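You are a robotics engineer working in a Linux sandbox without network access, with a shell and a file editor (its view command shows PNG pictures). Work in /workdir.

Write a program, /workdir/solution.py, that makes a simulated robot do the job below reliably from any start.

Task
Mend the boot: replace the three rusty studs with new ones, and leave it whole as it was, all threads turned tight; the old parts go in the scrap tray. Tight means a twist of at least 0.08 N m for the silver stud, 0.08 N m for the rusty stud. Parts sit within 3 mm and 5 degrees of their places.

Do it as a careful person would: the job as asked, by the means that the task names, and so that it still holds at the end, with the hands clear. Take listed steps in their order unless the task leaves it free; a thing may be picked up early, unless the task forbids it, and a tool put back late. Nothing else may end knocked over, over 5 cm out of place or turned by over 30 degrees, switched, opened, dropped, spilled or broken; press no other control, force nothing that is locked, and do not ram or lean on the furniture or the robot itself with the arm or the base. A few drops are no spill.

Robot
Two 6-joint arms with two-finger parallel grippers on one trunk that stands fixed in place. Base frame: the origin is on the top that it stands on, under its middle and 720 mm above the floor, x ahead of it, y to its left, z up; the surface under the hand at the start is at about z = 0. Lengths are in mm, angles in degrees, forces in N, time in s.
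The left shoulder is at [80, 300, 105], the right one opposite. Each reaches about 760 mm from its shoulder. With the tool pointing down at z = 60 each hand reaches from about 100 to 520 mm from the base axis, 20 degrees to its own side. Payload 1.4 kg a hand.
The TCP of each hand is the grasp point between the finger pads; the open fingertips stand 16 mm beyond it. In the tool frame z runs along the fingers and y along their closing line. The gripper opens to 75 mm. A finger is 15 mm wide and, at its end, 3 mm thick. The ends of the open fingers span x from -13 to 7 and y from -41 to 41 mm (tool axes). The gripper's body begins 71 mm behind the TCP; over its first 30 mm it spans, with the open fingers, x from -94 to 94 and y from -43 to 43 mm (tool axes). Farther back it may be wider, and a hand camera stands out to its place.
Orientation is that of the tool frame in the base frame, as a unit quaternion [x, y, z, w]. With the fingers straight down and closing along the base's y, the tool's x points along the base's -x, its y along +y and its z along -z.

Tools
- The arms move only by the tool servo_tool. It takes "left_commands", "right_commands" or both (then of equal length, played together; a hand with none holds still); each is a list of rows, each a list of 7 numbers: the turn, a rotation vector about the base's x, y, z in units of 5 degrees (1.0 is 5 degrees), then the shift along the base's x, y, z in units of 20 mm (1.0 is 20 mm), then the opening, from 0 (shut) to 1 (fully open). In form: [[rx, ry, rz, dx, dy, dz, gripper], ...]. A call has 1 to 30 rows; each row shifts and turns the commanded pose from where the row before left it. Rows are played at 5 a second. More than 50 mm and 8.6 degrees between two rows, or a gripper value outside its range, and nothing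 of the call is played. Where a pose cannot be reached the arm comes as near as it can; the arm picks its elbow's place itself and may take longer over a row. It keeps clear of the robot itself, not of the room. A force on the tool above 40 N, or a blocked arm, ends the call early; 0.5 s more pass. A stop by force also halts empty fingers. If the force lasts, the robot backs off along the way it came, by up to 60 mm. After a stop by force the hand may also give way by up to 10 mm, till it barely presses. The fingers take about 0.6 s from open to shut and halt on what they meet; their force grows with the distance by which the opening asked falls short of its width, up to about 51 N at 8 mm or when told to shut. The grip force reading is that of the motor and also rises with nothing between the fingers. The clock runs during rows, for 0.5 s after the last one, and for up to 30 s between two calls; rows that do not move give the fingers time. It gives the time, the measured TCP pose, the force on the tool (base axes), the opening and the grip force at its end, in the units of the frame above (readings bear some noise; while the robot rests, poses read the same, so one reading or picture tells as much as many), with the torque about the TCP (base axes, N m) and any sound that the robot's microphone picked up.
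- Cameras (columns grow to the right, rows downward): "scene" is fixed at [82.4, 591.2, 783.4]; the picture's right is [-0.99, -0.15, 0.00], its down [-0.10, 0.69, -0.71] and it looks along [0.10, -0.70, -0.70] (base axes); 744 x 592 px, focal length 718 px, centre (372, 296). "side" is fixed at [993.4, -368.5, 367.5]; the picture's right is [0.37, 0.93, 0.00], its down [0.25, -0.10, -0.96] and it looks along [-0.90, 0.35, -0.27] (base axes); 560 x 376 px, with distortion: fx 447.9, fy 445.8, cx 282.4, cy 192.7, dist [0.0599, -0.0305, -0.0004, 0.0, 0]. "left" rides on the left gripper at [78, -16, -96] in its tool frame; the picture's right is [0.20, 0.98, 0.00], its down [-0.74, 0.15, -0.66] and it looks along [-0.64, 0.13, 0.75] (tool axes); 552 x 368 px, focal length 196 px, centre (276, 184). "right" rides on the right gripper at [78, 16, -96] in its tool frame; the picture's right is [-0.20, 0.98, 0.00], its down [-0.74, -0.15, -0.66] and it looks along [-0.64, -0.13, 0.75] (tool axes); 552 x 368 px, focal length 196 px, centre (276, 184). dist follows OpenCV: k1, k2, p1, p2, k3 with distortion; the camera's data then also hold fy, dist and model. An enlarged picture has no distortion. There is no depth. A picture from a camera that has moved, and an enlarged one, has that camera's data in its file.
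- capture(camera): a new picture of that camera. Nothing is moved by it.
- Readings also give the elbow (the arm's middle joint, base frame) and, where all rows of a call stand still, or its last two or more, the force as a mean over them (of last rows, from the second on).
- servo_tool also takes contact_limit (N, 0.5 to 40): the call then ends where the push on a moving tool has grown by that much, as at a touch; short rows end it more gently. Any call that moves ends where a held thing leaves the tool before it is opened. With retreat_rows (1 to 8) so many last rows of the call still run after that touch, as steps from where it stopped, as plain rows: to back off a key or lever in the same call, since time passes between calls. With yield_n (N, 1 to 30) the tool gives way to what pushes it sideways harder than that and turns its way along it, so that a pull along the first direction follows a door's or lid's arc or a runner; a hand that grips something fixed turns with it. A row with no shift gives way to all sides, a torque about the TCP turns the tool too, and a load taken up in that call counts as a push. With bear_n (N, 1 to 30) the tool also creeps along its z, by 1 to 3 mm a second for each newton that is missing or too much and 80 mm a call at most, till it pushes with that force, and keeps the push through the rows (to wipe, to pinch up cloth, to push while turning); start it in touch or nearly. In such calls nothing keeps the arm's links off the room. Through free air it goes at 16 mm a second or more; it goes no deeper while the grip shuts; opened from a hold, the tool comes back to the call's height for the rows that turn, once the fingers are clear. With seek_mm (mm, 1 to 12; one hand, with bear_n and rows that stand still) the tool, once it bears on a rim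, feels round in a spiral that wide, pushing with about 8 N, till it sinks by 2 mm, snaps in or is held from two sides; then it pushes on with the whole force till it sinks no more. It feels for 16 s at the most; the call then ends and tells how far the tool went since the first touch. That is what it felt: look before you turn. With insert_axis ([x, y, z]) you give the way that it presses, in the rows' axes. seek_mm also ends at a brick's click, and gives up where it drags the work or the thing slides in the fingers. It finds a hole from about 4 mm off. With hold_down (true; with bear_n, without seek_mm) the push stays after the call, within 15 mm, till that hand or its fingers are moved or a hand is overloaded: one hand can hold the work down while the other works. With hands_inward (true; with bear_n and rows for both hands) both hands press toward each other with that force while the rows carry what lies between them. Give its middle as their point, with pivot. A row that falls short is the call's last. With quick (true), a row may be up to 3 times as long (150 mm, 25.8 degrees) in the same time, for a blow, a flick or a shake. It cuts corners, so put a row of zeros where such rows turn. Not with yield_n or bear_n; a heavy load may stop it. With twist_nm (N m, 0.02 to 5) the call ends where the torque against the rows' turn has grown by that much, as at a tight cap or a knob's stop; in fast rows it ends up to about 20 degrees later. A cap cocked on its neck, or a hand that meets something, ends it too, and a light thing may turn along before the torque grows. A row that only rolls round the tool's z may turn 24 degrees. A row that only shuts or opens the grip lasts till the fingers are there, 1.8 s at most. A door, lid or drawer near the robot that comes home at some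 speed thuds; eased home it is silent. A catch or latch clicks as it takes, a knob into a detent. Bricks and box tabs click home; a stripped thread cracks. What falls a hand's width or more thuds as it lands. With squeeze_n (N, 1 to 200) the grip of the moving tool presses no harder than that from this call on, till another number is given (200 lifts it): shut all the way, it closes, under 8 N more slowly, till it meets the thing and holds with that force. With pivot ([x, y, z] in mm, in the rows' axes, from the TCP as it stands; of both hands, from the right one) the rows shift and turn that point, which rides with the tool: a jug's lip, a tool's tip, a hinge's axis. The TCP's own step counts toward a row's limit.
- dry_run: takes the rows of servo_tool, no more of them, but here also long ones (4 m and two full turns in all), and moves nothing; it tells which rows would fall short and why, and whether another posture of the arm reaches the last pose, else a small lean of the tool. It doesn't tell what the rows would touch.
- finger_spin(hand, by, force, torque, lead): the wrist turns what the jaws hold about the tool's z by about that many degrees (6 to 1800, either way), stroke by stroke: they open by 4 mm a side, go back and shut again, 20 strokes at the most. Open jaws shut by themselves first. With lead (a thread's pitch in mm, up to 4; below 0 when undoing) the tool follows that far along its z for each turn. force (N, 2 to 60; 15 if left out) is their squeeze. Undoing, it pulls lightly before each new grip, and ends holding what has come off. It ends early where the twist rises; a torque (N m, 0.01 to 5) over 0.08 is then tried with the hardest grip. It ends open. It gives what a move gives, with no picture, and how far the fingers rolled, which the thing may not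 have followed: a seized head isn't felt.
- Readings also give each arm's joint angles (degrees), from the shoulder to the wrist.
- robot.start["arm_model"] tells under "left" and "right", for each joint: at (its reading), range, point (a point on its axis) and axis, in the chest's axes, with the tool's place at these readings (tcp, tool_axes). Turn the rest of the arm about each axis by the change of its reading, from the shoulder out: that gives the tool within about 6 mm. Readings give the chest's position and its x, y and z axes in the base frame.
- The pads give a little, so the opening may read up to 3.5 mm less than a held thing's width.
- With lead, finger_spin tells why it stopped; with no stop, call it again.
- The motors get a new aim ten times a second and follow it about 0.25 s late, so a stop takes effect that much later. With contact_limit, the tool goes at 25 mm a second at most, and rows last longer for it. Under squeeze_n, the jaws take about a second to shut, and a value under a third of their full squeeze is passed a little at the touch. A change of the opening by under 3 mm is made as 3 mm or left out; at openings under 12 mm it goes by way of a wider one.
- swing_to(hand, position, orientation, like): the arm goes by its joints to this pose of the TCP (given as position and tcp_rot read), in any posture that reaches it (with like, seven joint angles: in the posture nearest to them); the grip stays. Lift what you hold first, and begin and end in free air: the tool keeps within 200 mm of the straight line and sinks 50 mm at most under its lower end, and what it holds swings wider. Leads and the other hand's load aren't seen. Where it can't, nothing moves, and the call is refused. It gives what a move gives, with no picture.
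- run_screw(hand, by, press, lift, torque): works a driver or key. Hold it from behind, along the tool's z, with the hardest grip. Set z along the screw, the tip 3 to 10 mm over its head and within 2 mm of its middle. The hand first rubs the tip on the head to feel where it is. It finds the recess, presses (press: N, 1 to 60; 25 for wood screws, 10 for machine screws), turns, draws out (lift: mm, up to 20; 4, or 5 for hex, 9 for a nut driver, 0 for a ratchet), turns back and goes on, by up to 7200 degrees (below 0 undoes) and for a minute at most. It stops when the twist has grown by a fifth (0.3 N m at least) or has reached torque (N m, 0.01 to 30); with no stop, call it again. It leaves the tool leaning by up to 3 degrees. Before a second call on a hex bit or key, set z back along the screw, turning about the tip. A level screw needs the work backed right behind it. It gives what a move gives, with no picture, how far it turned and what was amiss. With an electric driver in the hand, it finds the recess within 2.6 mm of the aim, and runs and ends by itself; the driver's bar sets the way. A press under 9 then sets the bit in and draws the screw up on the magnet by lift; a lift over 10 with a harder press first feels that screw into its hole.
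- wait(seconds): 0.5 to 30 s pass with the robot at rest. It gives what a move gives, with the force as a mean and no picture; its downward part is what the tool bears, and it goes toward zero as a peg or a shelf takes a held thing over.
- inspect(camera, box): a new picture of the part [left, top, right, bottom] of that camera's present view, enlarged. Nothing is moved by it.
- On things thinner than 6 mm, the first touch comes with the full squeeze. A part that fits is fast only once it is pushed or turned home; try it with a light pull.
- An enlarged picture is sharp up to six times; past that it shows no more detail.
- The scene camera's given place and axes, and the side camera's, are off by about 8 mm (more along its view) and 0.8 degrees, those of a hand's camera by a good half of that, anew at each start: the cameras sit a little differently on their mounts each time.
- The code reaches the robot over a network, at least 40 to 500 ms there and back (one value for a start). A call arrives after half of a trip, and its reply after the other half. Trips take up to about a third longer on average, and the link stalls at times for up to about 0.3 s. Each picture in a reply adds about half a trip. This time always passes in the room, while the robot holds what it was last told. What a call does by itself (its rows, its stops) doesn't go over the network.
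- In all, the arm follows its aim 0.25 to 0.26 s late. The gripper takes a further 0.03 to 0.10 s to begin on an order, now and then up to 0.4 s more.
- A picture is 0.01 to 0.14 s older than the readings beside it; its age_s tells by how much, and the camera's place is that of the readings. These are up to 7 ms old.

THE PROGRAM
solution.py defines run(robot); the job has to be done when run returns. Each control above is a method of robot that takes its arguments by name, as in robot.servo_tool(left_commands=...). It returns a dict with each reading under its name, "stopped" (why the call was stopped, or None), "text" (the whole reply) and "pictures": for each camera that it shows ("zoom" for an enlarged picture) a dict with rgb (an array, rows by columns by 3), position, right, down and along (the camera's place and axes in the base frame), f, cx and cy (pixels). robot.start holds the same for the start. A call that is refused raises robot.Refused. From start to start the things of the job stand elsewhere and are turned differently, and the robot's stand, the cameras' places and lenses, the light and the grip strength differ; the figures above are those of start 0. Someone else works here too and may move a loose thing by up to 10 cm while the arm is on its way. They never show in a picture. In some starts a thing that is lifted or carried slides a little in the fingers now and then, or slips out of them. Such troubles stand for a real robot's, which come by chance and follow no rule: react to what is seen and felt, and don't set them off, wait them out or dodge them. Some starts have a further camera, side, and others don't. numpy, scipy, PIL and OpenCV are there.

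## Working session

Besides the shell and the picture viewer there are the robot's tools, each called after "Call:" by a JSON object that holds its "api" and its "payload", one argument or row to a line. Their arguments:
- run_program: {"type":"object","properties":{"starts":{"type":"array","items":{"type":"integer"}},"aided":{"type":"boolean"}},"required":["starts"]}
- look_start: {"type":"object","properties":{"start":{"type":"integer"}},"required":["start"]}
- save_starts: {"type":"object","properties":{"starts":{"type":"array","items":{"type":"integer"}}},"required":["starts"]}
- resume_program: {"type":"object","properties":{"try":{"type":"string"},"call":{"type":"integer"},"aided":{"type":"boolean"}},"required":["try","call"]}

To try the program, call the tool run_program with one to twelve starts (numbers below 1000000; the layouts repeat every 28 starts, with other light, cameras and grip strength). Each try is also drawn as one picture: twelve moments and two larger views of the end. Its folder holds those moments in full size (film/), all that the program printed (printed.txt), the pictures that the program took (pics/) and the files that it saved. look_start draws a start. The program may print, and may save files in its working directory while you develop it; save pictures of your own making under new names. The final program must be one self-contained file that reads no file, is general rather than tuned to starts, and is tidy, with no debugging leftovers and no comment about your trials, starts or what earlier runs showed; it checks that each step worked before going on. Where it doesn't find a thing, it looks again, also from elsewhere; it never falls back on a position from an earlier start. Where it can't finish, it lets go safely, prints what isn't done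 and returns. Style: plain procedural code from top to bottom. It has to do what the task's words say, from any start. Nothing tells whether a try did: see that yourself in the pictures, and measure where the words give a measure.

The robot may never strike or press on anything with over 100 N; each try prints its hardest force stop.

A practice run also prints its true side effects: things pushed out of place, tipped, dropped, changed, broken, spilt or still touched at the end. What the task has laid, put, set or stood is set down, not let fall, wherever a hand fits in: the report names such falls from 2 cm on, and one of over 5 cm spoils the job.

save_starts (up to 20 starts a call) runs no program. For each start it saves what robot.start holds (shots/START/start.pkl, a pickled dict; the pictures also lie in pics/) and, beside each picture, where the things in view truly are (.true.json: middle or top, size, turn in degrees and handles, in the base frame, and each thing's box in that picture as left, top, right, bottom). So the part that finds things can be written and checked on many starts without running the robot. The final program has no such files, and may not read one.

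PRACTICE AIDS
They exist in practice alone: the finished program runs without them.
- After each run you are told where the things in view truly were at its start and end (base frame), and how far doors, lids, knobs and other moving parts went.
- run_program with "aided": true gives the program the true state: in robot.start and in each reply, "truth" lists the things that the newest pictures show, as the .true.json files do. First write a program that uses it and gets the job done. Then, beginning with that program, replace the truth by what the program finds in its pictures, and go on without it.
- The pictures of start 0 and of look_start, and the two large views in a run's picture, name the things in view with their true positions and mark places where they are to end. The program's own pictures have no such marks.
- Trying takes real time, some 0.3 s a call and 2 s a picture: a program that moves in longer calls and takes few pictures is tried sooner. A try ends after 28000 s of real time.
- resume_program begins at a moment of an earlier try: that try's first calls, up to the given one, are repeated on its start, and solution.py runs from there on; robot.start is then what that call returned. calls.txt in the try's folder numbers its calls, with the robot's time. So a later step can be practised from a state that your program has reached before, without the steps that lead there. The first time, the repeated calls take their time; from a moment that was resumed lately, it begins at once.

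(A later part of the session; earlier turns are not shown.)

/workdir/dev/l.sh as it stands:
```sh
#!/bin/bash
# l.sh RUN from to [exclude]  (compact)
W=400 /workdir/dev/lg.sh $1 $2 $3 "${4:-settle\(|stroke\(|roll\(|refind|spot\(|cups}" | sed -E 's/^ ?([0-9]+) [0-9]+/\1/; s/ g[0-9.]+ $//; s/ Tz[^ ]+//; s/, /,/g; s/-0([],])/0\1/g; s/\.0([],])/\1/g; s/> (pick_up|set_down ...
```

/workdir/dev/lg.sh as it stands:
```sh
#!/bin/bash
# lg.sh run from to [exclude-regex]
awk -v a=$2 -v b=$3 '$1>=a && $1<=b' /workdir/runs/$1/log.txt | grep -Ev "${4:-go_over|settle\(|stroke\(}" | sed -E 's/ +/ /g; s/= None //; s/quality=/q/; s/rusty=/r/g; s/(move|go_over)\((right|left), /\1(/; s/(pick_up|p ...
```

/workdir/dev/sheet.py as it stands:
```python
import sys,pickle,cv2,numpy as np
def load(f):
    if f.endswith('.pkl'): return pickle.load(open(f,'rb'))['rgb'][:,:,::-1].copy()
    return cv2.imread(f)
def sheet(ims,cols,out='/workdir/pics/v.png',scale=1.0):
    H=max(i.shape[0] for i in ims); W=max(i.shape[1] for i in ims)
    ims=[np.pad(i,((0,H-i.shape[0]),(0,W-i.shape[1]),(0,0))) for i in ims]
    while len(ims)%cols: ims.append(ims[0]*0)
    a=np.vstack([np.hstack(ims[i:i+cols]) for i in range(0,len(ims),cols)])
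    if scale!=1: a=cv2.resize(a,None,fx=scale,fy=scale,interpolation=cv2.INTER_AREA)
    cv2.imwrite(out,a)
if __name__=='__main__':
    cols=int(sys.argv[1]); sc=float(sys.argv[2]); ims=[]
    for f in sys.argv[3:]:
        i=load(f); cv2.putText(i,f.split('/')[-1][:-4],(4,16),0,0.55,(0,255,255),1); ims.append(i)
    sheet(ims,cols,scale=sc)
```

```bash
cd /workdir && W=220 dev/l.sh 049_start598 925 1110 "stroke\(|roll\(|refind|cups|spot\(" | head -120
```

```text
925 go_over([203.3,-187.3,71.4],<y-48 z[0,-0.05,-1]>) -> r [203.9,-186.4,72.1] <y-48 z[-0.01,-0.05,-1]> F[0.9,-0.4,1.3] w21.8
925 > set_down
926 move([203.3,-187.3,44.4],<y-48 z[0,-0.05,-1]>) -> r [202.3,-187.9,43.9] <y-48 z[-0.01,-0.05,-1]> F[0.6,0.3,2.3] w21.8
927 move([203.3,-187.3,39.4],<y-48 z[0,-0.05,-1]>) -> r [203,-187.6,38.4] <y-48 z[0,-0.04,-1]> F[-0.3,0.5,1.6] w21.8
928 move([203.3,-187.3,35.9],<y-48 z[0,-0.05,-1]>) -> r [203.4,-187.7,36] <y-48 z[-0.01,-0.05,-1]> F[-0.1,0.4,5.1] w21.8
929 move([203.3,-187.3,32.4],<y-48 z[0,-0.05,-1]>) -> r [203.1,-187.3,36.1] <y-48 z[0,-0.04,-1]> F[0.8,-0.2,7.9] w21.8
930 move([203.1,-187.3,35.1],<y-48 z[0,-0.05,-1]>) -> r [203.2,-187.3,36.4] <y-48 z[0,-0.05,-1]> F[1.5,1.2,4] w21.8
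932 move([203,-187.6,62.1],<y-48 z[0,-0.05,-1]>) -> r [204.8,-186.7,61.5] <y-48 z[0,-0.05,-1]> F[0.9,0.9,-1.5] w32.8
932 < set_down = ([203.7,-186,26.6],<y-94 z[-0.06,-1,0.05]>) 
933 lying_stud = {p=[204,-185.9,27.2] R=<y-93 z[-0.06,-1,0.01]> q0.66 high=0.61 rFalse} 
933 < lay_down = {p=[204,-185.9,27.2] R=<y-93 z[-0.06,-1,0.01]> rFalse q0.66 high=0.61 drift=[0,0,0.6]} 
933 > pick_up
934 plan_grip = ([203.5,-194.4,36.4],<y-93 z[0.04,0.61,-0.79]>,31.00) 
936 go_over([203.5,-194.4,76.4],<y-93 z[0.04,0.61,-0.79]>) -> r [202,-194.8,75.8] <y-93 z[0.04,0.61,-0.79]> F[-0.1,1.2,1.5] w32.8
937 lying_stud = {p=[205.8,-184.6,27.8] R=<y-93 z[-0.06,-1,-0.04]> q0.60 high=1.15 rFalse} 
938 plan_grip = ([205.3,-193.1,37.1],<y-93 z[0.04,0.61,-0.79]>,31.00) 
939 move([205.3,-193.1,57.1],<y-93 z[0.04,0.61,-0.79]>) -> r [205.2,-193.2,55.5] <y-93 z[0.03,0.61,-0.79]> F[0.4,-0.7,0.1] w32.8
940 lying_stud = {p=[203.9,-183.8,26.3] R=<y-93 z[-0.05,-1,-0.04]> q0.58 high=-0.38 rFalse} 
941 plan_grip = ([203.4,-192.2,35.5],<y-93 z[0.03,0.61,-0.79]>,31.00) 
943 move([203.4,-192.2,49.5],<y-93 z[0.03,0.61,-0.79]>) -> r [202.3,-192.4,49.6] <y-93 z[0.03,0.62,-0.79]> F[0.1,-2.4,1.3] w32.8
943 settle(right,[203.8,-184.2,39.3],<y-93 z[0.03,0.61,-0.79]>,[0,0,13],1.30,3) -> r [202.3,-192.4,49.6] <y-93 z[0.03,0.62,-0.79]> F[0.1,-2.4,1.3] w32.8
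944 move([203.4,-192.2,35.5],<y-93 z[0.03,0.61,-0.79]>) -> r [203.8,-191.3,37.6] <y-93 z[0.04,0.62,-0.78]> F[-0.2,-1.6,2.9] w32.8
945 move([203.4,-192.2,33.5],<y-93 z[0.03,0.61,-0.79]>) -> r [204.3,-191,37.3] <y-93 z[0.04,0.63,-0.78]> F[-0.4,0.9,3.8] w32.8
946 shut(right,25) = 18.70 -> r [203.5,-190.5,37.6] <y-93 z[0.04,0.63,-0.78]> F[0.1,-0.7,3.9] w18.7
947 move([203.5,-190.5,61.6],<y-93 z[0.03,0.61,-0.79]>) -> r [204.8,-190.4,62.6] <y-93 z[0.04,0.62,-0.79]> F[0.2,-0.4,-1.7] w18.7
948 measure_held() = pic ([-0.2,0.1,10],<y0 z[-0.79,0.01,-0.62]>) world ([205.3,-184.4,54.6],<y-93 z[-0.04,-1,0]>) 
952 plan_standing(4) = <y32 z[0.66,0.42,-0.62]> 
952 > stand_in_hole(4)
953 go_over([172.4,-78.6,181],<y63 z[0,0,-1]>) -> r [172.7,-78.7,182.3] <y63 z[0,0,-1]> F[-1.9,-4,-2.9] w18.7
955 measure_held() = pic ([-0.1,0.2,10],<y-0 z[-0.79,0.01,-0.62]>) world ([172.6,-78.2,172.2],<y63 z[0.34,0.7,0.63]>) 
959 plan_standing(4) = <y32 z[0.66,0.42,-0.62]> 
960 go_over([175,-65.3,158.6],<y32 z[0.66,0.42,-0.62]>) -> r [175.7,-66.7,160.5] <y32 z[0.67,0.42,-0.62]> F[0.3,1.4,1.5] w18.7
961 measure_held() = pic ([-0.3,0,10.1],<y0 z[-0.78,0.02,-0.62]>) world ([182.6,-62.4,154.5],<y30 z[-0.01,0.01,1]>) 
963 move([175.1,-64.3,142.6],<y32 z[0.66,0.42,-0.62]>) -> r [175.9,-64.1,140.1] <y31 z[0.66,0.42,-0.62]> F[0.5,-0.6,1.7] w18.7
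964 measure_held() = pic ([0.2,0,9.5],<y0 z[-0.81,0.03,-0.59]>) world ([182.1,-60.2,134.1],<y29 z[0.03,0.03,1]>) 
966 move([175.5,-64.4,135.2],<y31 z[0.68,0.44,-0.59]>) -> r [176.6,-65,135.8] <y31 z[0.68,0.44,-0.59]> F[-0.7,2.2,2.2] w18.7
967 measure_held() = pic ([0.3,0,9.5],<y0 z[-0.82,0.03,-0.57]>) world ([183,-60.9,130],<y29 z[0.01,0,1]>) 
969 settle(right,[182,-60.1,116.5],<y31 z[0.68,0.44,-0.59]>,[8.9,-0.3,15.5],1.00,3) -> r [175.7,-64.5,132.5] <y32 z[0.68,0.43,-0.59]> F[1.8,-0.5,1.5] w18.7
970 move([175.8,-64.1,127.8],<y31 z[0.68,0.44,-0.59]>) -> r [175.5,-65.1,130.1] <y32 z[0.68,0.44,-0.59]> F[-0.4,1.2,2.2] w18.7
971 move([179.2,-62,127.8],<y31 z[0.68,0.44,-0.59]>) -> r [176.8,-65.7,129.2] <y32 z[0.68,0.44,-0.59]> F[-5.5,-5.5,6.1] w18.7
972 move([171.5,-66.7,127.8],<y31 z[0.68,0.44,-0.59]>) -> r [173.3,-64.3,129.6] <y31 z[0.69,0.44,-0.58]> F[3.3,3.8,-0.1] w18.7
973 move([180.1,-61.5,127.8],<y31 z[0.68,0.44,-0.59]>) -> r [177.2,-65.7,129] <y32 z[0.68,0.44,-0.58]> F[-7.8,-9.3,5.2] w18.7
974 move([175.2,-65,127.8],<y31 z[0.68,0.44,-0.59]>) -> r [174.5,-64.8,129.2] <y32 z[0.68,0.44,-0.58]> F[1.1,0.4,-0.3] w18.7
975 measure_held() = pic ([-0.5,0,9.2],<y-0 z[-0.83,0.01,-0.56]>) world ([181.1,-60.6,124.2],<y31 z[0.03,0.01,1]>) 
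977 move([174.8,-64.7,138.6],<y31 z[0.68,0.44,-0.59]>) -> r [173.8,-66.3,130.9] <y32 z[0.68,0.43,-0.6]> F[4.2,3.8,-8.9] w18.7
978 move([174.8,-64.7,129.6],<y31 z[0.68,0.44,-0.59]>) -> r [173.3,-63.1,132.1] <y32 z[0.68,0.45,-0.58]> F[1.3,1.3,1.8] w18.7
980 move([174.5,-63.8,158],<y32 z[0.68,0.44,-0.58]>) -> r [174.8,-62.4,156.5] <y32 z[0.68,0.45,-0.58]> F[0.3,-0.9,-1.4] w29.6
980 > screw_in(4)
980 > begin_strokes(4)
981 go_over([172.6,-78.1,181],<y63 z[0,0,-1]>) -> r [170.8,-78.8,183.4] <y64 z[0,0,-1]> F[-1.1,-3.8,-3.6] w29.6
984 move([181,-60.3,160.5],<y68 z[0,0,-1]>) -> r [180.7,-62,161.6] <y68 z[0,0,-1]> F[0.2,2.3,2] w29.6
986 seated_stud(right,4,2.75) 
986 PRINT put_in: the new stud is not on its seat
986 > put_in(4)
986 > find_loose()
987 go_over([200,-300,181],<y0 z[0,0,-1]>) -> r [197.2,-300.1,182.7] <y0 z[0.04,-0.01,-1]> F[1.8,0.7,1] w29.6
989 lying_stud = {p=[294.3,-629,8.4] R=<y-145 z[-0.56,-0.31,0.77]> q0.13 high=-1.25 rFalse} 
990 lying_stud = {p=[348.3,-50.8,8.2] R=<y44 z[0.53,0.53,-0.66]> q0.19 high=-3.94 rFalse} cpu2
991 lying_stud = {p=[171.5,-612.9,8.6] R=<y-2 z[0.97,-0.03,0.24]> q0.03 high=-0.72 rFalse} 
992 lying_stud = {p=[227.3,-24.6,11.8] R=<y-123 z[-0.26,-0.44,-0.86]> q0.19 high=-1.68 rFalse} cpu2
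993 lying_stud = {p=[242.2,-537.8,9.6] R=<y-159 z[-0.93,-0.35,-0.07]> q0.13 high=0.85 rFalse} 
994 lying_stud = {p=[371.6,-69.2,9.7] R=<y52 z[0.39,0.53,0.75]> q0.02 high=0.10 rFalse} 
995 lying_stud = {p=[463.8,-344.6,5.5] R=<y-185 z[-0.61,0.01,-0.79]> q0.29 high=-7.57 rFalse} cpu2
996 lying_stud = {p=[450.1,-379.9,7.7] R=<y40 z[0.53,0.52,0.67]> q0.06 high=-1.66 rFalse} 
997 go_over([180.2,-420.2,181],<y-45 z[0,0,-1]>) -> r [181.5,-423.1,179.9] <y-45 z[0,-0.01,-1]> F[-0.1,1.1,-0.6] w29.6
999 lying_stud = {p=[40.1,-544,12] R=<y-176 z[-0.42,-0.24,-0.87]> q0.26 high=-1.54 rFalse} cpu2
1000 lying_stud = {p=[283.4,-584.2,9.3] R=<y87 z[0.1,0.84,-0.53]> q0.15 high=-1.96 rFalse} cpu2
1001 lying_stud = {p=[242.2,-536.9,9.2] R=<y-156 z[-0.93,-0.37,-0.08]> q0.03 high=0.39 rFalse} 
1002 lying_stud = {p=[297.7,-639.9,1.3] R=<y42 z[0.75,0.66,0.03]> q0.24 high=-7.30 rFalse} cpu2
1003 lying_stud = {p=[36.7,-536.7,8.5] R=<y-185 z[-0.93,0.08,0.36]> q0.32 high=-1.09 rFalse} cpu2
1004 lying_stud = {p=[183,-624.6,11.7] R=<y27 z[-0.07,0.05,1]> q0.29 high=1.05 rFalse} cpu2
1005 lying_stud = {p=[258.3,-500.4,9.4] R=<y71 z[0.44,0.85,0.29]> q0.10 high=-0.03 rFalse} 
1006 lying_stud = {p=[328.4,-479.5,9.1] R=<y-131 z[-0.66,-0.75,0.03]> q0.19 high=0.44 rFalse} cpu2
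1007 go_over([180.2,-179.8,181],<y45 z[0,0,-1]>) -> r [181.1,-180.1,181.4] <y44 z[0,0,-1]> F[-1.3,-1.3,-1.3] w29.6
1009 lying_stud = {p=[346.6,-55.6,9.2] R=<y-6 z[0.81,-0.37,0.45]> q0.30 high=-0.41 rFalse} cpu2
1010 lying_stud = {p=[115.5,147.8,8.7] R=<y-249 z[-0.23,0.59,0.77]> q0.09 high=-0.98 rFalse} 
1011 lying_stud = {p=[461.2,-354.7,5.9] R=<y-184 z[-0.61,0.01,-0.79]> q0.09 high=-7.19 rFalse} 
1012 lying_stud = {p=[245.9,-446.3,9.4] R=<y47 z[0.46,0.52,0.72]> q0.10 high=0.09 rFalse} 
1013 lying_stud = {p=[492.5,-209.3,8.1] R=<y11 z[0.56,-0.01,0.83]> q0.23 high=-1.99 rFalse} cpu2
1014 lying_stud = {p=[486.3,-281.5,11] R=<y46 z[0.39,0.4,-0.83]> q0.21 high=-2.34 rFalse} cpu2
1015 lying_stud = {p=[1.3,-6.2,10.3] R=<y-84 z[0.12,-0.74,0.67]> q0.12 high=0.98 rFalse} 
1016 lying_stud = {p=[388.6,-68.7,8.1] R=<y-92 z[-0.04,-0.86,-0.5]> q0.02 high=-2.88 rFalse} 
1017 lying_stud = {p=[120.3,92.9,115.9] R=<y-81 z[0.15,-0.99,-0.06]> q0.13 high=0.17 rFalse} 
1018 lying_stud = {p=[164.6,112.8,116.3] R=<y-129 z[-0.59,-0.76,0.26]> q0.30 high=-0.08 rFalse} cpu2
1020 reset right [-0.4,0.3,-0.4,1.4,0.2,-0.1] -> [-0.1,0.1,0,0.3,0,-0.1] moved [0.7,0.9,0.2] 
1020 go_over([322.8,-177.4,181],<y25 z[0,0,-1]>) -> r [328.1,-174.5,180.9] <y26 z[0.05,0.02,-1]> F[1.4,0.6,0.5] w29.6
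1022 lying_stud = {p=[357.8,-58.9,7.7] R=<y-179 z[-0.96,0.13,0.26]> q0.09 high=-1.66 rFalse} 
1023 lying_stud = {p=[628.6,-285.9,8.6] R=<y-235 z[-0.54,0.76,0.36]> q0.15 high=-0.91 rFalse} 
1024 lying_stud = {p=[417.7,66.3,9] R=<y-209 z[-0.84,0.48,-0.25]> q0.14 high=-0.32 rFalse} 
1025 lying_stud = {p=[456.3,52.8,9.2] R=<y-101 z[-0.37,-0.85,0.38]> q0.20 high=-0.36 rFalse} cpu2
1026 lying_stud = {p=[435.8,11.1,8.7] R=<y-225 z[-0.45,0.5,0.74]> q0.07 high=-0.77 rFalse} 
1027 lying_stud = {p=[372,30.6,1] R=<y-166 z[-0.92,-0.1,0.37]> q0.30 high=-8.56 rFalse} cpu2
1028 lying_stud = {p=[420.3,-35.9,8.4] R=<y-13 z[0.87,-0.22,0.44]> q0.07 high=-1.21 rFalse} 
1029 lying_stud = {p=[458.5,73.6,10.3] R=<y46 z[0.49,0.58,-0.65]> q0.14 high=-1.88 rFalse} 
1030 go_over([332.5,-399.2,181],<y-20 z[0,0,-1]>) -> r [338.4,-401.3,178.8] <y-20 z[0.03,-0.01,-1]> F[-0.9,0.6,-0.3] w29.6
1032 lying_stud = {p=[176.7,-561.1,9.3] R=<y-188 z[-0.67,0.12,-0.74]> q0.10 high=-3.40 rFalse} 
1033 lying_stud = {p=[171.8,-618.2,8.9] R=<y-2 z[0.94,-0.04,-0.34]> q0.03 high=-0.61 rFalse} 
1034 lying_stud = {p=[281.9,-556.1,9.7] R=<y85 z[0.08,0.76,-0.64]> q0.14 high=-2.37 rFalse} 
1035 lying_stud = {p=[548.7,-518.4,11.8] R=<y14 z[0.09,0.05,0.99]> q0.34 high=1.09 rFalse} cpu2
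1036 lying_stud = {p=[359.6,-621.6,8] R=<y-109 z[-0.24,-0.69,0.68]> q0.12 high=-1.29 rFalse} 
1037 lying_stud = {p=[202.7,-477,9.2] R=<y-61 z[0.49,-0.8,0.35]> q0.04 high=-0.31 rFalse} 
1038 lying_stud = {p=[226.9,-693.8,17.2] R=<y-197 z[-0.91,0.26,0.32]> q0.29 high=7.69 rFalse} cpu2
1039 lying_stud = {p=[267.2,-641.7,8.6] R=<y-99 z[-0.07,-0.67,0.74]> q0.01 high=-0.88 rFalse} 
1040 go_over([226.3,-537.6,181],<y-55 z[0,0,-1]>) -> r [228.3,-538.2,179.1] <y-55 z[0,-0.01,-1]> F[1.5,-1.4,1.6] w29.6
1042 lying_stud = {p=[40.8,-542.6,9.3] R=<y52 z[0.4,0.58,0.71]> q0.14 high=0.06 rFalse} 
1043 lying_stud = {p=[183.2,-628.2,11.6] R=<y-120 z[-0.27,-0.32,-0.91]> q0.19 high=-2.15 rFalse} cpu2
1044 lying_stud = {p=[289.3,-636.9,9.3] R=<y35 z[0.81,0.59,-0.02]> q0.18 high=0.72 rFalse} cpu2
1045 lying_stud = {p=[269.1,-451.7,9.2] R=<y-138 z[-0.74,-0.67,-0.01]> q0.04 high=0.62 rFalse} 
1046 lying_stud = {p=[279.6,-567.7,9.2] R=<y-79 z[0.01,-0.94,0.34]> q0.04 high=-0.29 rFalse} 
1047 lying_stud = {p=[212.6,-728,1.4] R=<y51 z[0.69,0.67,0.28]> q0.37 high=-8.01 rFalse} cpu2
1048 go_over([205.9,-709.1,181],<y-70 z[0,0,-1]>) -> r [203.6,-709.9,183.7] <y-71 z[0.09,-0.25,-0.96]> F[-2,2.9,-2.1] w29.6
1050 lying_stud = {p=[210.5,-738.3,8.6] R=<y55 z[0.64,0.68,0.36]> q0.18 high=-0.90 rFalse} cpu2
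1051 go_over([226.3,-537.6,181],<y-55 z[0,0,-1]>) -> r [226.9,-542,179] <y-55 z[0,-0.01,-1]> F[0.9,-2.9,0.3] w29.6
1053 lying_stud = {p=[42.8,-551.8,9.3] R=<y-230 z[-0.63,0.77,0.02]> q0.15 high=0.74 rFalse} 
1054 lying_stud = {p=[180,-631.3,8.6] R=<y53 z[0.7,0.59,0.39]> q0.27 high=-0.99 rFalse} cpu2
1055 lying_stud = {p=[286.7,-640.5,7.9] R=<y49 z[0.5,0.49,0.72]> q0.14 high=-1.39 rFalse} 
1056 lying_stud = {p=[294.3,-575.1,7.2] R=<y-250 z[-0.25,0.65,0.72]> q0.17 high=-2.08 rFalse} 
1057 lying_stud = {p=[36.6,-805.8,9.4] R=<y-90 z[0.04,-0.64,0.77]> q0.04 high=-0.27 rFalse} 
1058 lying_stud = {p=[256.8,-441.4,8.7] R=<y70 z[0.35,0.94,-0.03]> q0.07 high=0.04 rFalse} 
1059 lying_stud = {p=[356.5,-636.4,1.9] R=<y-148 z[-0.86,-0.51,0.02]> q0.26 high=-6.74 rFalse} cpu2
```

```bash
cd /workdir && sed -n 1,95p src/g_turning.py; sed -n 1,95p src/f_finding.py
```

```text
# ---------------------------------------------------------------- turning a stud on its seat

OPEN = 31.0                         # the opening that clears a stud
ON_HEX = np.array([0, 0, 13.0])     # where the hexagon's middle is between the fingers
THREAD = 5.5                        # turns, and mm, from tight to free


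def on_stud(k, yaw, lean, height):
    """The tool pose that has a seat's stud between the fingers, so much higher than with their tips just over the boss."""
    R = facing(yaw, lean)
    return seat(k, HEX_HALF + lean / 12 + height) - R @ ON_HEX, R


def on_flats(plan, yaw, bias=0.0):
    """The tool pose for a stroke: high enough that the thread can't draw the fingertips down on the boss."""
    return on_stud(plan['k'], yaw, plan['lean'], 1.6 + 0.25 * np.clip(plan['out'], 0, THREAD) + bias)


def plan_strokes(hand, k):
    """The lean and the least and greatest yaw of the best stroke that a hand can make at a seat, with its merit."""
    yaws = bearing(hand, seat(k)) + np.arange(-120, 121, 10)
    best = dict(merit=-np.inf)
    for lean in (0, 6, 12, 20, 28):
        first = None
        for yaw in yaws:
            p, R = on_stud(k, yaw, lean, 0)
            fine = room(hand, p, R, OPEN, SOLE_HEIGHT, k) > 2 and all(leeway(hand, solve(hand, p + UP * z, R)) > 2.4 for z in (0, 10))
            first = None if not fine else yaw if first is None else first
            merit = -np.inf if first is None else min(180, (yaw - first + 1) // 60 * 60) + 0.01 * (yaw - first) - 3 * lean
            if merit > best['merit'] and yaw - first > 65:
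                best = dict(hand=hand, k=k, lean=lean, least=first, greatest=yaw, merit=merit)
    return best


def begin_strokes(k):
    """Brings the better hand down round a seat's stud. Returns the plan of its strokes, or None if no stud is there."""
    hand = max(ARM, key=lambda hand: plan_strokes(hand, k)['merit'] + (40 if hand == 'right' else 0))
    view_boot(hand, k)
    plan = plan_strokes(hand, k)
    if 'lean' not in plan:
        raise Trouble('a seat is out of reach')
    open_to(hand, OPEN)
    plan['yaw'] = (plan['least'] + plan['greatest']) / 2
    move(hand, *on_stud(k, plan['yaw'], plan['lean'], 29), rate=12)
    sight_boot(hand)
    stud = seated_stud(hand, k, THREAD / 2 if STATE['seats'][k] == 'loose' else 0.0)
    if stud and STATE['seats'][k] == 'rusty':
        stud['out'] = 0.0
    STATE['seats'][k] = 'loose' if stud else 'empty'
    if stud:
        plan.update(stud)
        move(hand, *on_flats(plan, plan['yaw']), speed=12)
        return plan


def roll(plan, yaw, rate, bias=0.0, **options):
    """Turns the hand about the stud to this yaw. Tells whether a twist stopped it."""
    hand, path = plan['hand'], [joints(plan['hand'])]
    for between_yaw in np.linspace(plan['yaw'], yaw, int(abs(yaw - plan['yaw']) / rate) + 2)[1:]:
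        path.append(reaching(hand, *on_flats(plan, between_yaw, bias), path[-1]))
    stopped = follow(hand, path[1:], rate=rate, free=ARM[hand]['opening'] > 0, **options)
    plan['yaw'] += wrap(heading(tool(hand)[1][:, 1]) - 90 - (middle := (plan['yaw'] + yaw) / 2)) + middle - plan['yaw']
    return stopped


def take_hold(plan, way, squeeze):
    """Lets go, goes back as far as it can for a stroke this way round (1 undoes) and grips the flats. Returns the width."""
    hand = plan['hand']
    end = plan['least'] if way > 0 else plan['greatest']
    yaw = end + way * ((way * (plan['flats'] - end) + 3) % 60 - 3)
    open_to(hand, OPEN)
    roll(plan, yaw, 20)
    sight_boot(hand)
    for lift in (0, 0.8, 1.6):
        p, R = on_flats(plan, yaw, lift)
        settle(hand, p + R @ ON_HEX, R, ON_HEX, 1.3, 2)
        width = shut(hand, squeeze)
        if 14 < width < 19 and (plan['out'] > 1.5 or tool(hand)[0][2] > p[2] - lift - 1.5):
            return width
        open_to(hand, OPEN)
    raise Trouble('the fingers missed the flats of the stud')


def stroke(plan, way, squeeze, rate, bias, **options):
    """Grips the stud and turns it as far as the hand goes. Tells whether a twist stopped it."""
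    width = take_hold(plan, way, squeeze)
    start = plan['yaw']
    stopped = roll(plan, plan['greatest'] if way > 0 else plan['least'], rate, bias, **options)
    plan['out'] += (plan['yaw'] - start) / 360
    plan['flats'] = plan['yaw'] + (30 if min(width, reading(plan['hand'], 'grip_width')) > 17.6 else 0)
    p, R = tool(plan['hand'])
    if np.linalg.norm((p + R @ ON_HEX - seat(plan['k']))[:2]) > 6:
        raise Trouble('the boot has shifted')


# ---------------------------------------------------------------- finding things

VIEWS = [(0, 140), (-45, 170), (45, 170), (25, 290), (-20, 290), (-55, 290), (60, 290),
         (75, 220), (45, 380), (70, 400), (0, 390), (-80, 180)]
VIEWS_OF_FOOT = [(-55, 200, 105), (45, 190, -105)]
LYING = [spin(yaw) @ rot([0, tilt, 0]) @ spin(roll)
         for tilt, roll in ((90, 0), (90, 30), (110, 0), (70, 0), (70, 30), (42, 0)) for yaw in range(0, 360, 10)]
ON_END = [spin(yaw) @ rot([0, 152, 0]) @ spin(roll) for roll in (0, 30) for yaw in range(0, 360, 15)]
ON_END += [spin(yaw) for yaw in range(0, 60, 10)]
LYING_HEIGHT = 9.0      # of a lying stud's middle


def find(thing):
    """Looks for the boot, board or tray from one place after another, and with the scene camera."""
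    for view in [None] + VIEWS[::-1] if thing is BOOT else VIEWS[:3] + [None] + VIEWS[3:]:
        if view:
            travel('right', *aloft('right', *view))
        picture = showing(thing, look('right') if view else shoot('scene'))
        p, R, quality = locate(picture, thing['model'], np.array([300, -100, thing['height']]), [spin(yaw) for yaw in range(0, 360, 4)],
                               520, 2.5, (20, 20, 8, 2, 2, 10), (-14, 0, 14) if view else (0,), 6)
        if thing is BOARD and quality > 0.5:
            _, R, quality = locate(picture, rack_model, p, [R, R @ spin(180)], 5, 2.5, (3, 3, 3, 0.5, 0.5, 0.5))
        if quality > 0.5:
            thing.update(p=np.r_[p[:2], thing['height']], R=spin(heading(R[:, 0])))
            for slot in thing.get('slots', []):
                STATE['spread'][slot] = STATE['spread'][:, slot] = FIRST_SPREAD[slot]
            return
    raise Trouble(f"the {thing['name']} is not to be seen")


def hover(hand, p, short=20):
    """Brings a hand high above a place."""
    yaw = bearing(hand, p)
    travel(hand, np.r_[p[:2], CLEAR_HEIGHT + 26] - spin(yaw) @ [short, 0, 0], facing(yaw))


def view_boot(hand, k):
    """Sights the boot from high above a seat. Returns the picture."""
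    for _ in range(4):
        hover(hand, seat(k))
        picture = look(hand)
        if not sight(hand, picture):
            park(hand)
            find(BOOT)
        elif np.linalg.norm((seat(k) - tool(hand)[0])[:2]) < 60:
            return picture
    raise Trouble('the boot is not where it was seen')


def sight_boot(hand, close_up=None):
    """Sights the boot from close by, where it has to be about as believed."""
    before = tool(hand)[0] - BOOT['p']
    if not sight(hand, look(hand), close_up) or np.linalg.norm(tool(hand)[0] - BOOT['p'] - before) > 20:
        raise Trouble('the boot is not where it was seen')


def survey():
    """A picture from the right hand, high up, by which the boot, the board, the tray and any cup are kept track of."""
    picture = look('right')
    picture['has boot'] = in_view(picture, BOOT['p'] + SEATS @ BOOT['R'].T).sum() > 3 and sight('right', picture)
    spot(BOARD, picture)
    spot(TRAY, picture)
    spot_cups(picture)
    return picture


def disc(radius, inner=0.0):
    distance = np.hypot(*np.mgrid[-int(radius):int(radius) + 1, -int(radius):int(radius) + 1])
    kernel = ((distance <= radius) & (distance >= inner)).astype(np.float32)
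    return kernel / kernel.sum()


def stud_spots(picture, height, rusty):
    """Places at this height that may hold a stud: small patches with edges all ways and of its colour. The likeliest come first."""
    places, colours, seen = top_view(picture, np.r_[picture['eye'][:2], height], 420, 1.5)
    light = np.log(colours.astype(np.float32) + 8)
    odd = ((light - np.log(cv2.medianBlur(colours, 31).astype(np.float32) + 8)) ** 2).sum(axis=2)
    odd /= odd + 0.04
    gx, gy = (cv2.Sobel(light.mean(axis=2), cv2.CV_32F, dx, 1 - dx, scale=0.125) for dx in (1, 0))
    gx, gy = np.array([gx, gy]) / np.sqrt(gx * gx + gy * gy + 0.001)

    def mean(values, *radii):
        return cv2.filter2D((values * seen).astype(np.float32), -1, disc(*radii))

    xx, xy, yy = mean(gx * gx, 8), mean(gx * gy, 8), mean(gy * gy, 8)
    score = xx + yy - np.hypot(xx - yy, 2 * xy) - 0.7 * mean(gx * gx + gy * gy, 19, 11) + 0.3 * (mean(odd, 8) - mean(odd, 19, 11))
    score = (score + 0.3) * mean(is_rust(colours), 4) if rusty else score * mean(np.exp(-light.var(axis=2) / 0.0075), 4.5)
    eye = picture['eye']
    on_sole = outside_sole(eye + (places - eye) * (eye[2] - SOLE_HEIGHT - LYING_HEIGHT) / (eye[2] - height))
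    score *= (np.linalg.norm(places - eye, axis=2) < 460) & (on_sole < 0 if height > SOLE_HEIGHT else on_sole > 8)
    for k, state in enumerate(STATE['seats']):
        score *= (state == 'empty') | (np.linalg.norm(places - seat(k, 5), axis=2) > 19)
    if rusty:
```

```bash
cd /workdir && ls src && wc -l src/* && cat dev/g.py && cat dev/b.sh dev/l.sh dev/tr.sh && ls | head -50
```

```text
a_arm.py
b_edges.py
c_models.py
d_sight.py
e_ways.py
f_finding.py
g_turning.py
h_carrying.py
i_job.py
  298 src/a_arm.py
  198 src/b_edges.py
  104 src/c_models.py
  195 src/d_sight.py
  168 src/e_ways.py
  230 src/f_finding.py
  165 src/g_turning.py
  320 src/h_carrying.py
  125 src/i_job.py
 1803 total
import sys,glob,json,pickle,time; sys.path.insert(0,'/workdir/dev')
from sheet import sheet
for f in sorted(glob.glob('/workdir/src/[a-y]_*.py')): exec(compile(open(f).read(), f, 'exec'))
np.set_printoptions(precision=2, suppress=True, linewidth=200)
def L(f): return pickle.load(open(f,'rb'))
def truth(s):
    T={}
    for f in glob.glob(f'/workdir/shots/{s}/pics/*.true.json'):
        d=json.load(open(f)); d=d if isinstance(d,list) else d.get('things',d)
        for t in d:
            if 'centre' in t: T[(t['name'],tuple(t['centre']))]=t
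    return list(T.values())
def setup(s):
    STATE['reading']=L(f'/workdir/shots/{s}/start.pkl')
    for h in ARM: set_up_arm(h)
    T=truth(s)
    for thing,name in ((BOOT,'football boot'),(BOARD,'stud board'),(TRAY,'scrap tray')):
        t=([t for t in T if t['name']==name] or [dict(centre=[900,900],yaw=0)])[0]; thing.update(p=np.r_[t['centre'][:2],thing['height']],R=spin(t['yaw']))
    STATE.update(held=None,seats=['rusty','silver','silver','rusty','rusty','silver'],cups=[],failed=[],spread=FIRST_SPREAD.copy())
    return T
def draw(pic, E, im=None, col=(0, 255, 0), k=1):
    if im is None:
        im = (255 * (pic['rgb'][:, :, ::-1] / 255.) ** 0.75).astype(np.uint8)
        if k != 1: im = cv2.resize(im, None, fx=k, fy=k, interpolation=cv2.INTER_CUBIC)
    for u in project(pic, E[:, :3]) * k: cv2.circle(im, (int(u[0]), int(u[1])), 1 if k > 1 else 0, col, -1)
    return im
def _live(x):
    if isinstance(x, dict): return {k: _live(v) for k, v in x.items()}
    if isinstance(x, tuple) and len(x) == 2 and isinstance(x[0], str) and x[0] == 'FUNC': return globals().get(x[1])
    return x
def restore(d):
    for name in ('STATE', 'ARM', 'BOOT', 'BOARD', 'TRAY'): globals()[name].update(_live(d[name]))
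    STATE['reading']=d['reading']; STATE.setdefault('failed',[])
def load_st(run,n): restore(L(f'/workdir/runs/{run}/st/{n:04d}.pkl'))
def pk(run,n):
    d=L(f'/workdir/runs/{run}/pk/{n:04d}.pkl'); restore(d['state'])
    d['rgb']=cv2.imdecode(d['rgb'],-1); d['hidden']=cv2.imdecode(d['hidden'],-1); return d
def pks(run): return sorted(int(f[-8:-4]) for f in glob.glob(f'/workdir/runs/{run}/pk/*.pkl'))
def bgr(pic,text=''):
    im=(255 * (pic['rgb'][:, :, ::-1] / 255.) ** 0.75).astype(np.uint8); cv2.putText(im,str(text),(4,16),0,0.55,(0,255,255),1); return im
S19 = (2, 8, 9, 10, 12, 15, 16, 21, 23, 26)
body_room=lambda *a: np.inf
#!/bin/bash
cd /workdir; cat src/[a-y]_*.py dev/z_dev.py "$@" > solution.py; python3 -m py_compile solution.py
#!/bin/bash
# l.sh RUN from to [exclude]  (compact)
W=400 /workdir/dev/lg.sh $1 $2 $3 "${4:-settle\(|stroke\(|roll\(|refind|spot\(|cups}" | sed -E 's/^ ?([0-9]+) [0-9]+/\1/; s/ g[0-9.]+ $//; s/ Tz[^ ]+//; s/, /,/g; s/-0([],])/0\1/g; s/\.0([],])/\1/g; s/> (pick_up|set_down)\(.*/> \1/' | cut -c1-${W:-200}
#!/bin/bash
# tr.sh RUN : the troubles of each start
for d in /workdir/runs/$1_start*; do echo "== ${d##*start} $(tail -n1 $d/log.txt | sed -E 's/ +/ /g')"; grep -E "PRINT|STOP|SOUND|ODD|REFUSED" $d/log.txt | grep -v "torque grew" | sed -E 's/ +/ /g; s/PRINT //; s/^ ?([0-9]+) [0-9]+/\1/' | cut -c1-${W:-120} | awk '{n=$1; k=$0; sub(/^[0-9]+/,"",k); if(k==p){s=s" "n} else {if(s)print "   also"s; print; s=""}; p=k} END{if(s)print "   also"s}'; done
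__pycache__
dev
geo.py
mont.py
pics
runs
shots
solution.py
src
start0
tab.py
```

```bash
cd /workdir && W=220 dev/l.sh 049_start598 965 990; echo ......; W=220 dev/l.sh 049_start598 1388 1400
```

```text
966 move([175.5,-64.4,135.2],<y31 z[0.68,0.44,-0.59]>) -> r [176.6,-65,135.8] <y31 z[0.68,0.44,-0.59]> F[-0.7,2.2,2.2] w18.7
967 measure_held() = pic ([0.3,0,9.5],<y0 z[-0.82,0.03,-0.57]>) world ([183,-60.9,130],<y29 z[0.01,0,1]>) 
970 move([175.8,-64.1,127.8],<y31 z[0.68,0.44,-0.59]>) -> r [175.5,-65.1,130.1] <y32 z[0.68,0.44,-0.59]> F[-0.4,1.2,2.2] w18.7
971 move([179.2,-62,127.8],<y31 z[0.68,0.44,-0.59]>) -> r [176.8,-65.7,129.2] <y32 z[0.68,0.44,-0.59]> F[-5.5,-5.5,6.1] w18.7
972 move([171.5,-66.7,127.8],<y31 z[0.68,0.44,-0.59]>) -> r [173.3,-64.3,129.6] <y31 z[0.69,0.44,-0.58]> F[3.3,3.8,-0.1] w18.7
973 move([180.1,-61.5,127.8],<y31 z[0.68,0.44,-0.59]>) -> r [177.2,-65.7,129] <y32 z[0.68,0.44,-0.58]> F[-7.8,-9.3,5.2] w18.7
974 move([175.2,-65,127.8],<y31 z[0.68,0.44,-0.59]>) -> r [174.5,-64.8,129.2] <y32 z[0.68,0.44,-0.58]> F[1.1,0.4,-0.3] w18.7
975 measure_held() = pic ([-0.5,0,9.2],<y-0 z[-0.83,0.01,-0.56]>) world ([181.1,-60.6,124.2],<y31 z[0.03,0.01,1]>) 
977 move([174.8,-64.7,138.6],<y31 z[0.68,0.44,-0.59]>) -> r [173.8,-66.3,130.9] <y32 z[0.68,0.43,-0.6]> F[4.2,3.8,-8.9] w18.7
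978 move([174.8,-64.7,129.6],<y31 z[0.68,0.44,-0.59]>) -> r [173.3,-63.1,132.1] <y32 z[0.68,0.45,-0.58]> F[1.3,1.3,1.8] w18.7
980 move([174.5,-63.8,158],<y32 z[0.68,0.44,-0.58]>) -> r [174.8,-62.4,156.5] <y32 z[0.68,0.45,-0.58]> F[0.3,-0.9,-1.4] w29.6
980 > screw_in(4)
980 > begin_strokes(4)
981 go_over([172.6,-78.1,181],<y63 z[0,0,-1]>) -> r [170.8,-78.8,183.4] <y64 z[0,0,-1]> F[-1.1,-3.8,-3.6] w29.6
984 move([181,-60.3,160.5],<y68 z[0,0,-1]>) -> r [180.7,-62,161.6] <y68 z[0,0,-1]> F[0.2,2.3,2] w29.6
986 seated_stud(right,4,2.75) 
986 PRINT put_in: the new stud is not on its seat
986 > put_in(4)
986 > find_loose()
987 go_over([200,-300,181],<y0 z[0,0,-1]>) -> r [197.2,-300.1,182.7] <y0 z[0.04,-0.01,-1]> F[1.8,0.7,1] w29.6
989 lying_stud = {p=[294.3,-629,8.4] R=<y-145 z[-0.56,-0.31,0.77]> q0.13 high=-1.25 rFalse} 
990 lying_stud = {p=[348.3,-50.8,8.2] R=<y44 z[0.53,0.53,-0.66]> q0.19 high=-3.94 rFalse} cpu2
......
1388 lying_stud = {p=[431.8,-8.2,8.2] R=<y-188 z[-0.92,0.11,-0.37]> q0.10 high=-1.55 rFalse} 
1389 lying_stud = {p=[343.2,-41.6,9] R=<y-198 z[-0.91,0.29,-0.28]> q0.02 high=-0.47 rFalse} 
1390 lying_stud = {p=[630.5,-150.6,6.6] R=<y-2 z[0.57,-0.01,0.82]> q0.05 high=-3.42 rFalse} 
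1392 reset right [0.1,-0.1,0.9,3,-0.2,0.1] -> [0.2,0.2,-0.7,0.5,0,0] moved [1,-0.3,-1.3] 
1392 go_over([196.8,75.9,181],<y70 z[0,0,-1]>) -> r [202.4,89.6,181.9] <y70 z[0.08,0.23,-0.97]> F[-0.2,-0.1,0.8] w29.6
1394 lying_stud = {p=[512.2,-27.8,8.9] R=<y-26 z[0.53,-0.28,0.8]> q0.09 high=-1.03 rFalse} 
1395 lying_stud = {p=[381.7,335,9.3] R=<y-34 z[0.83,-0.56,0.01]> q0.53 high=0.75 rFalse} 
1396 STOP stopped in row 15 (right hand): the arm was blocked (upper arm on something outside); the commanded pose is now the measured one
1396 ODD ['the right upper arm leant on something,up to 25 N','stopped in row 15 (right hand): the arm was blocked (upper arm on something outside); the commanded pose is now the measured one']
1396 PRINT put_in: stopped in row 15 (right hand): the arm was blocked (upper arm on something outside); the commanded pose is now the measured one
1396 > put_in(4)
1396 > find_loose()
1397 ODD ['right hand out of reach,approached as far as the arm can: row 30 (row 30: joint 4 at its end (1 is at the shoulder); short by 18.0 mm and 2.0 degrees)','the right upper arm leant on something,up to 7 N']
1398 reset right [-2.5,-1.8,8.2,-0.5,0,0.2] -> [0,0,0,0.1,0.1,0.1] moved [0.2,0.3,-0.2] 
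1398 PRINT put_in: the right hand could not go where it was sent
1398 > put_in(4)
1398 > find_loose()
1399 go_over([200,-300,181],<y0 z[0,0,-1]>) -> r [200.7,-300,181.8] <y-0 z[0.05,0,-1]> F[0.8,1.1,2.1] w29.6
```

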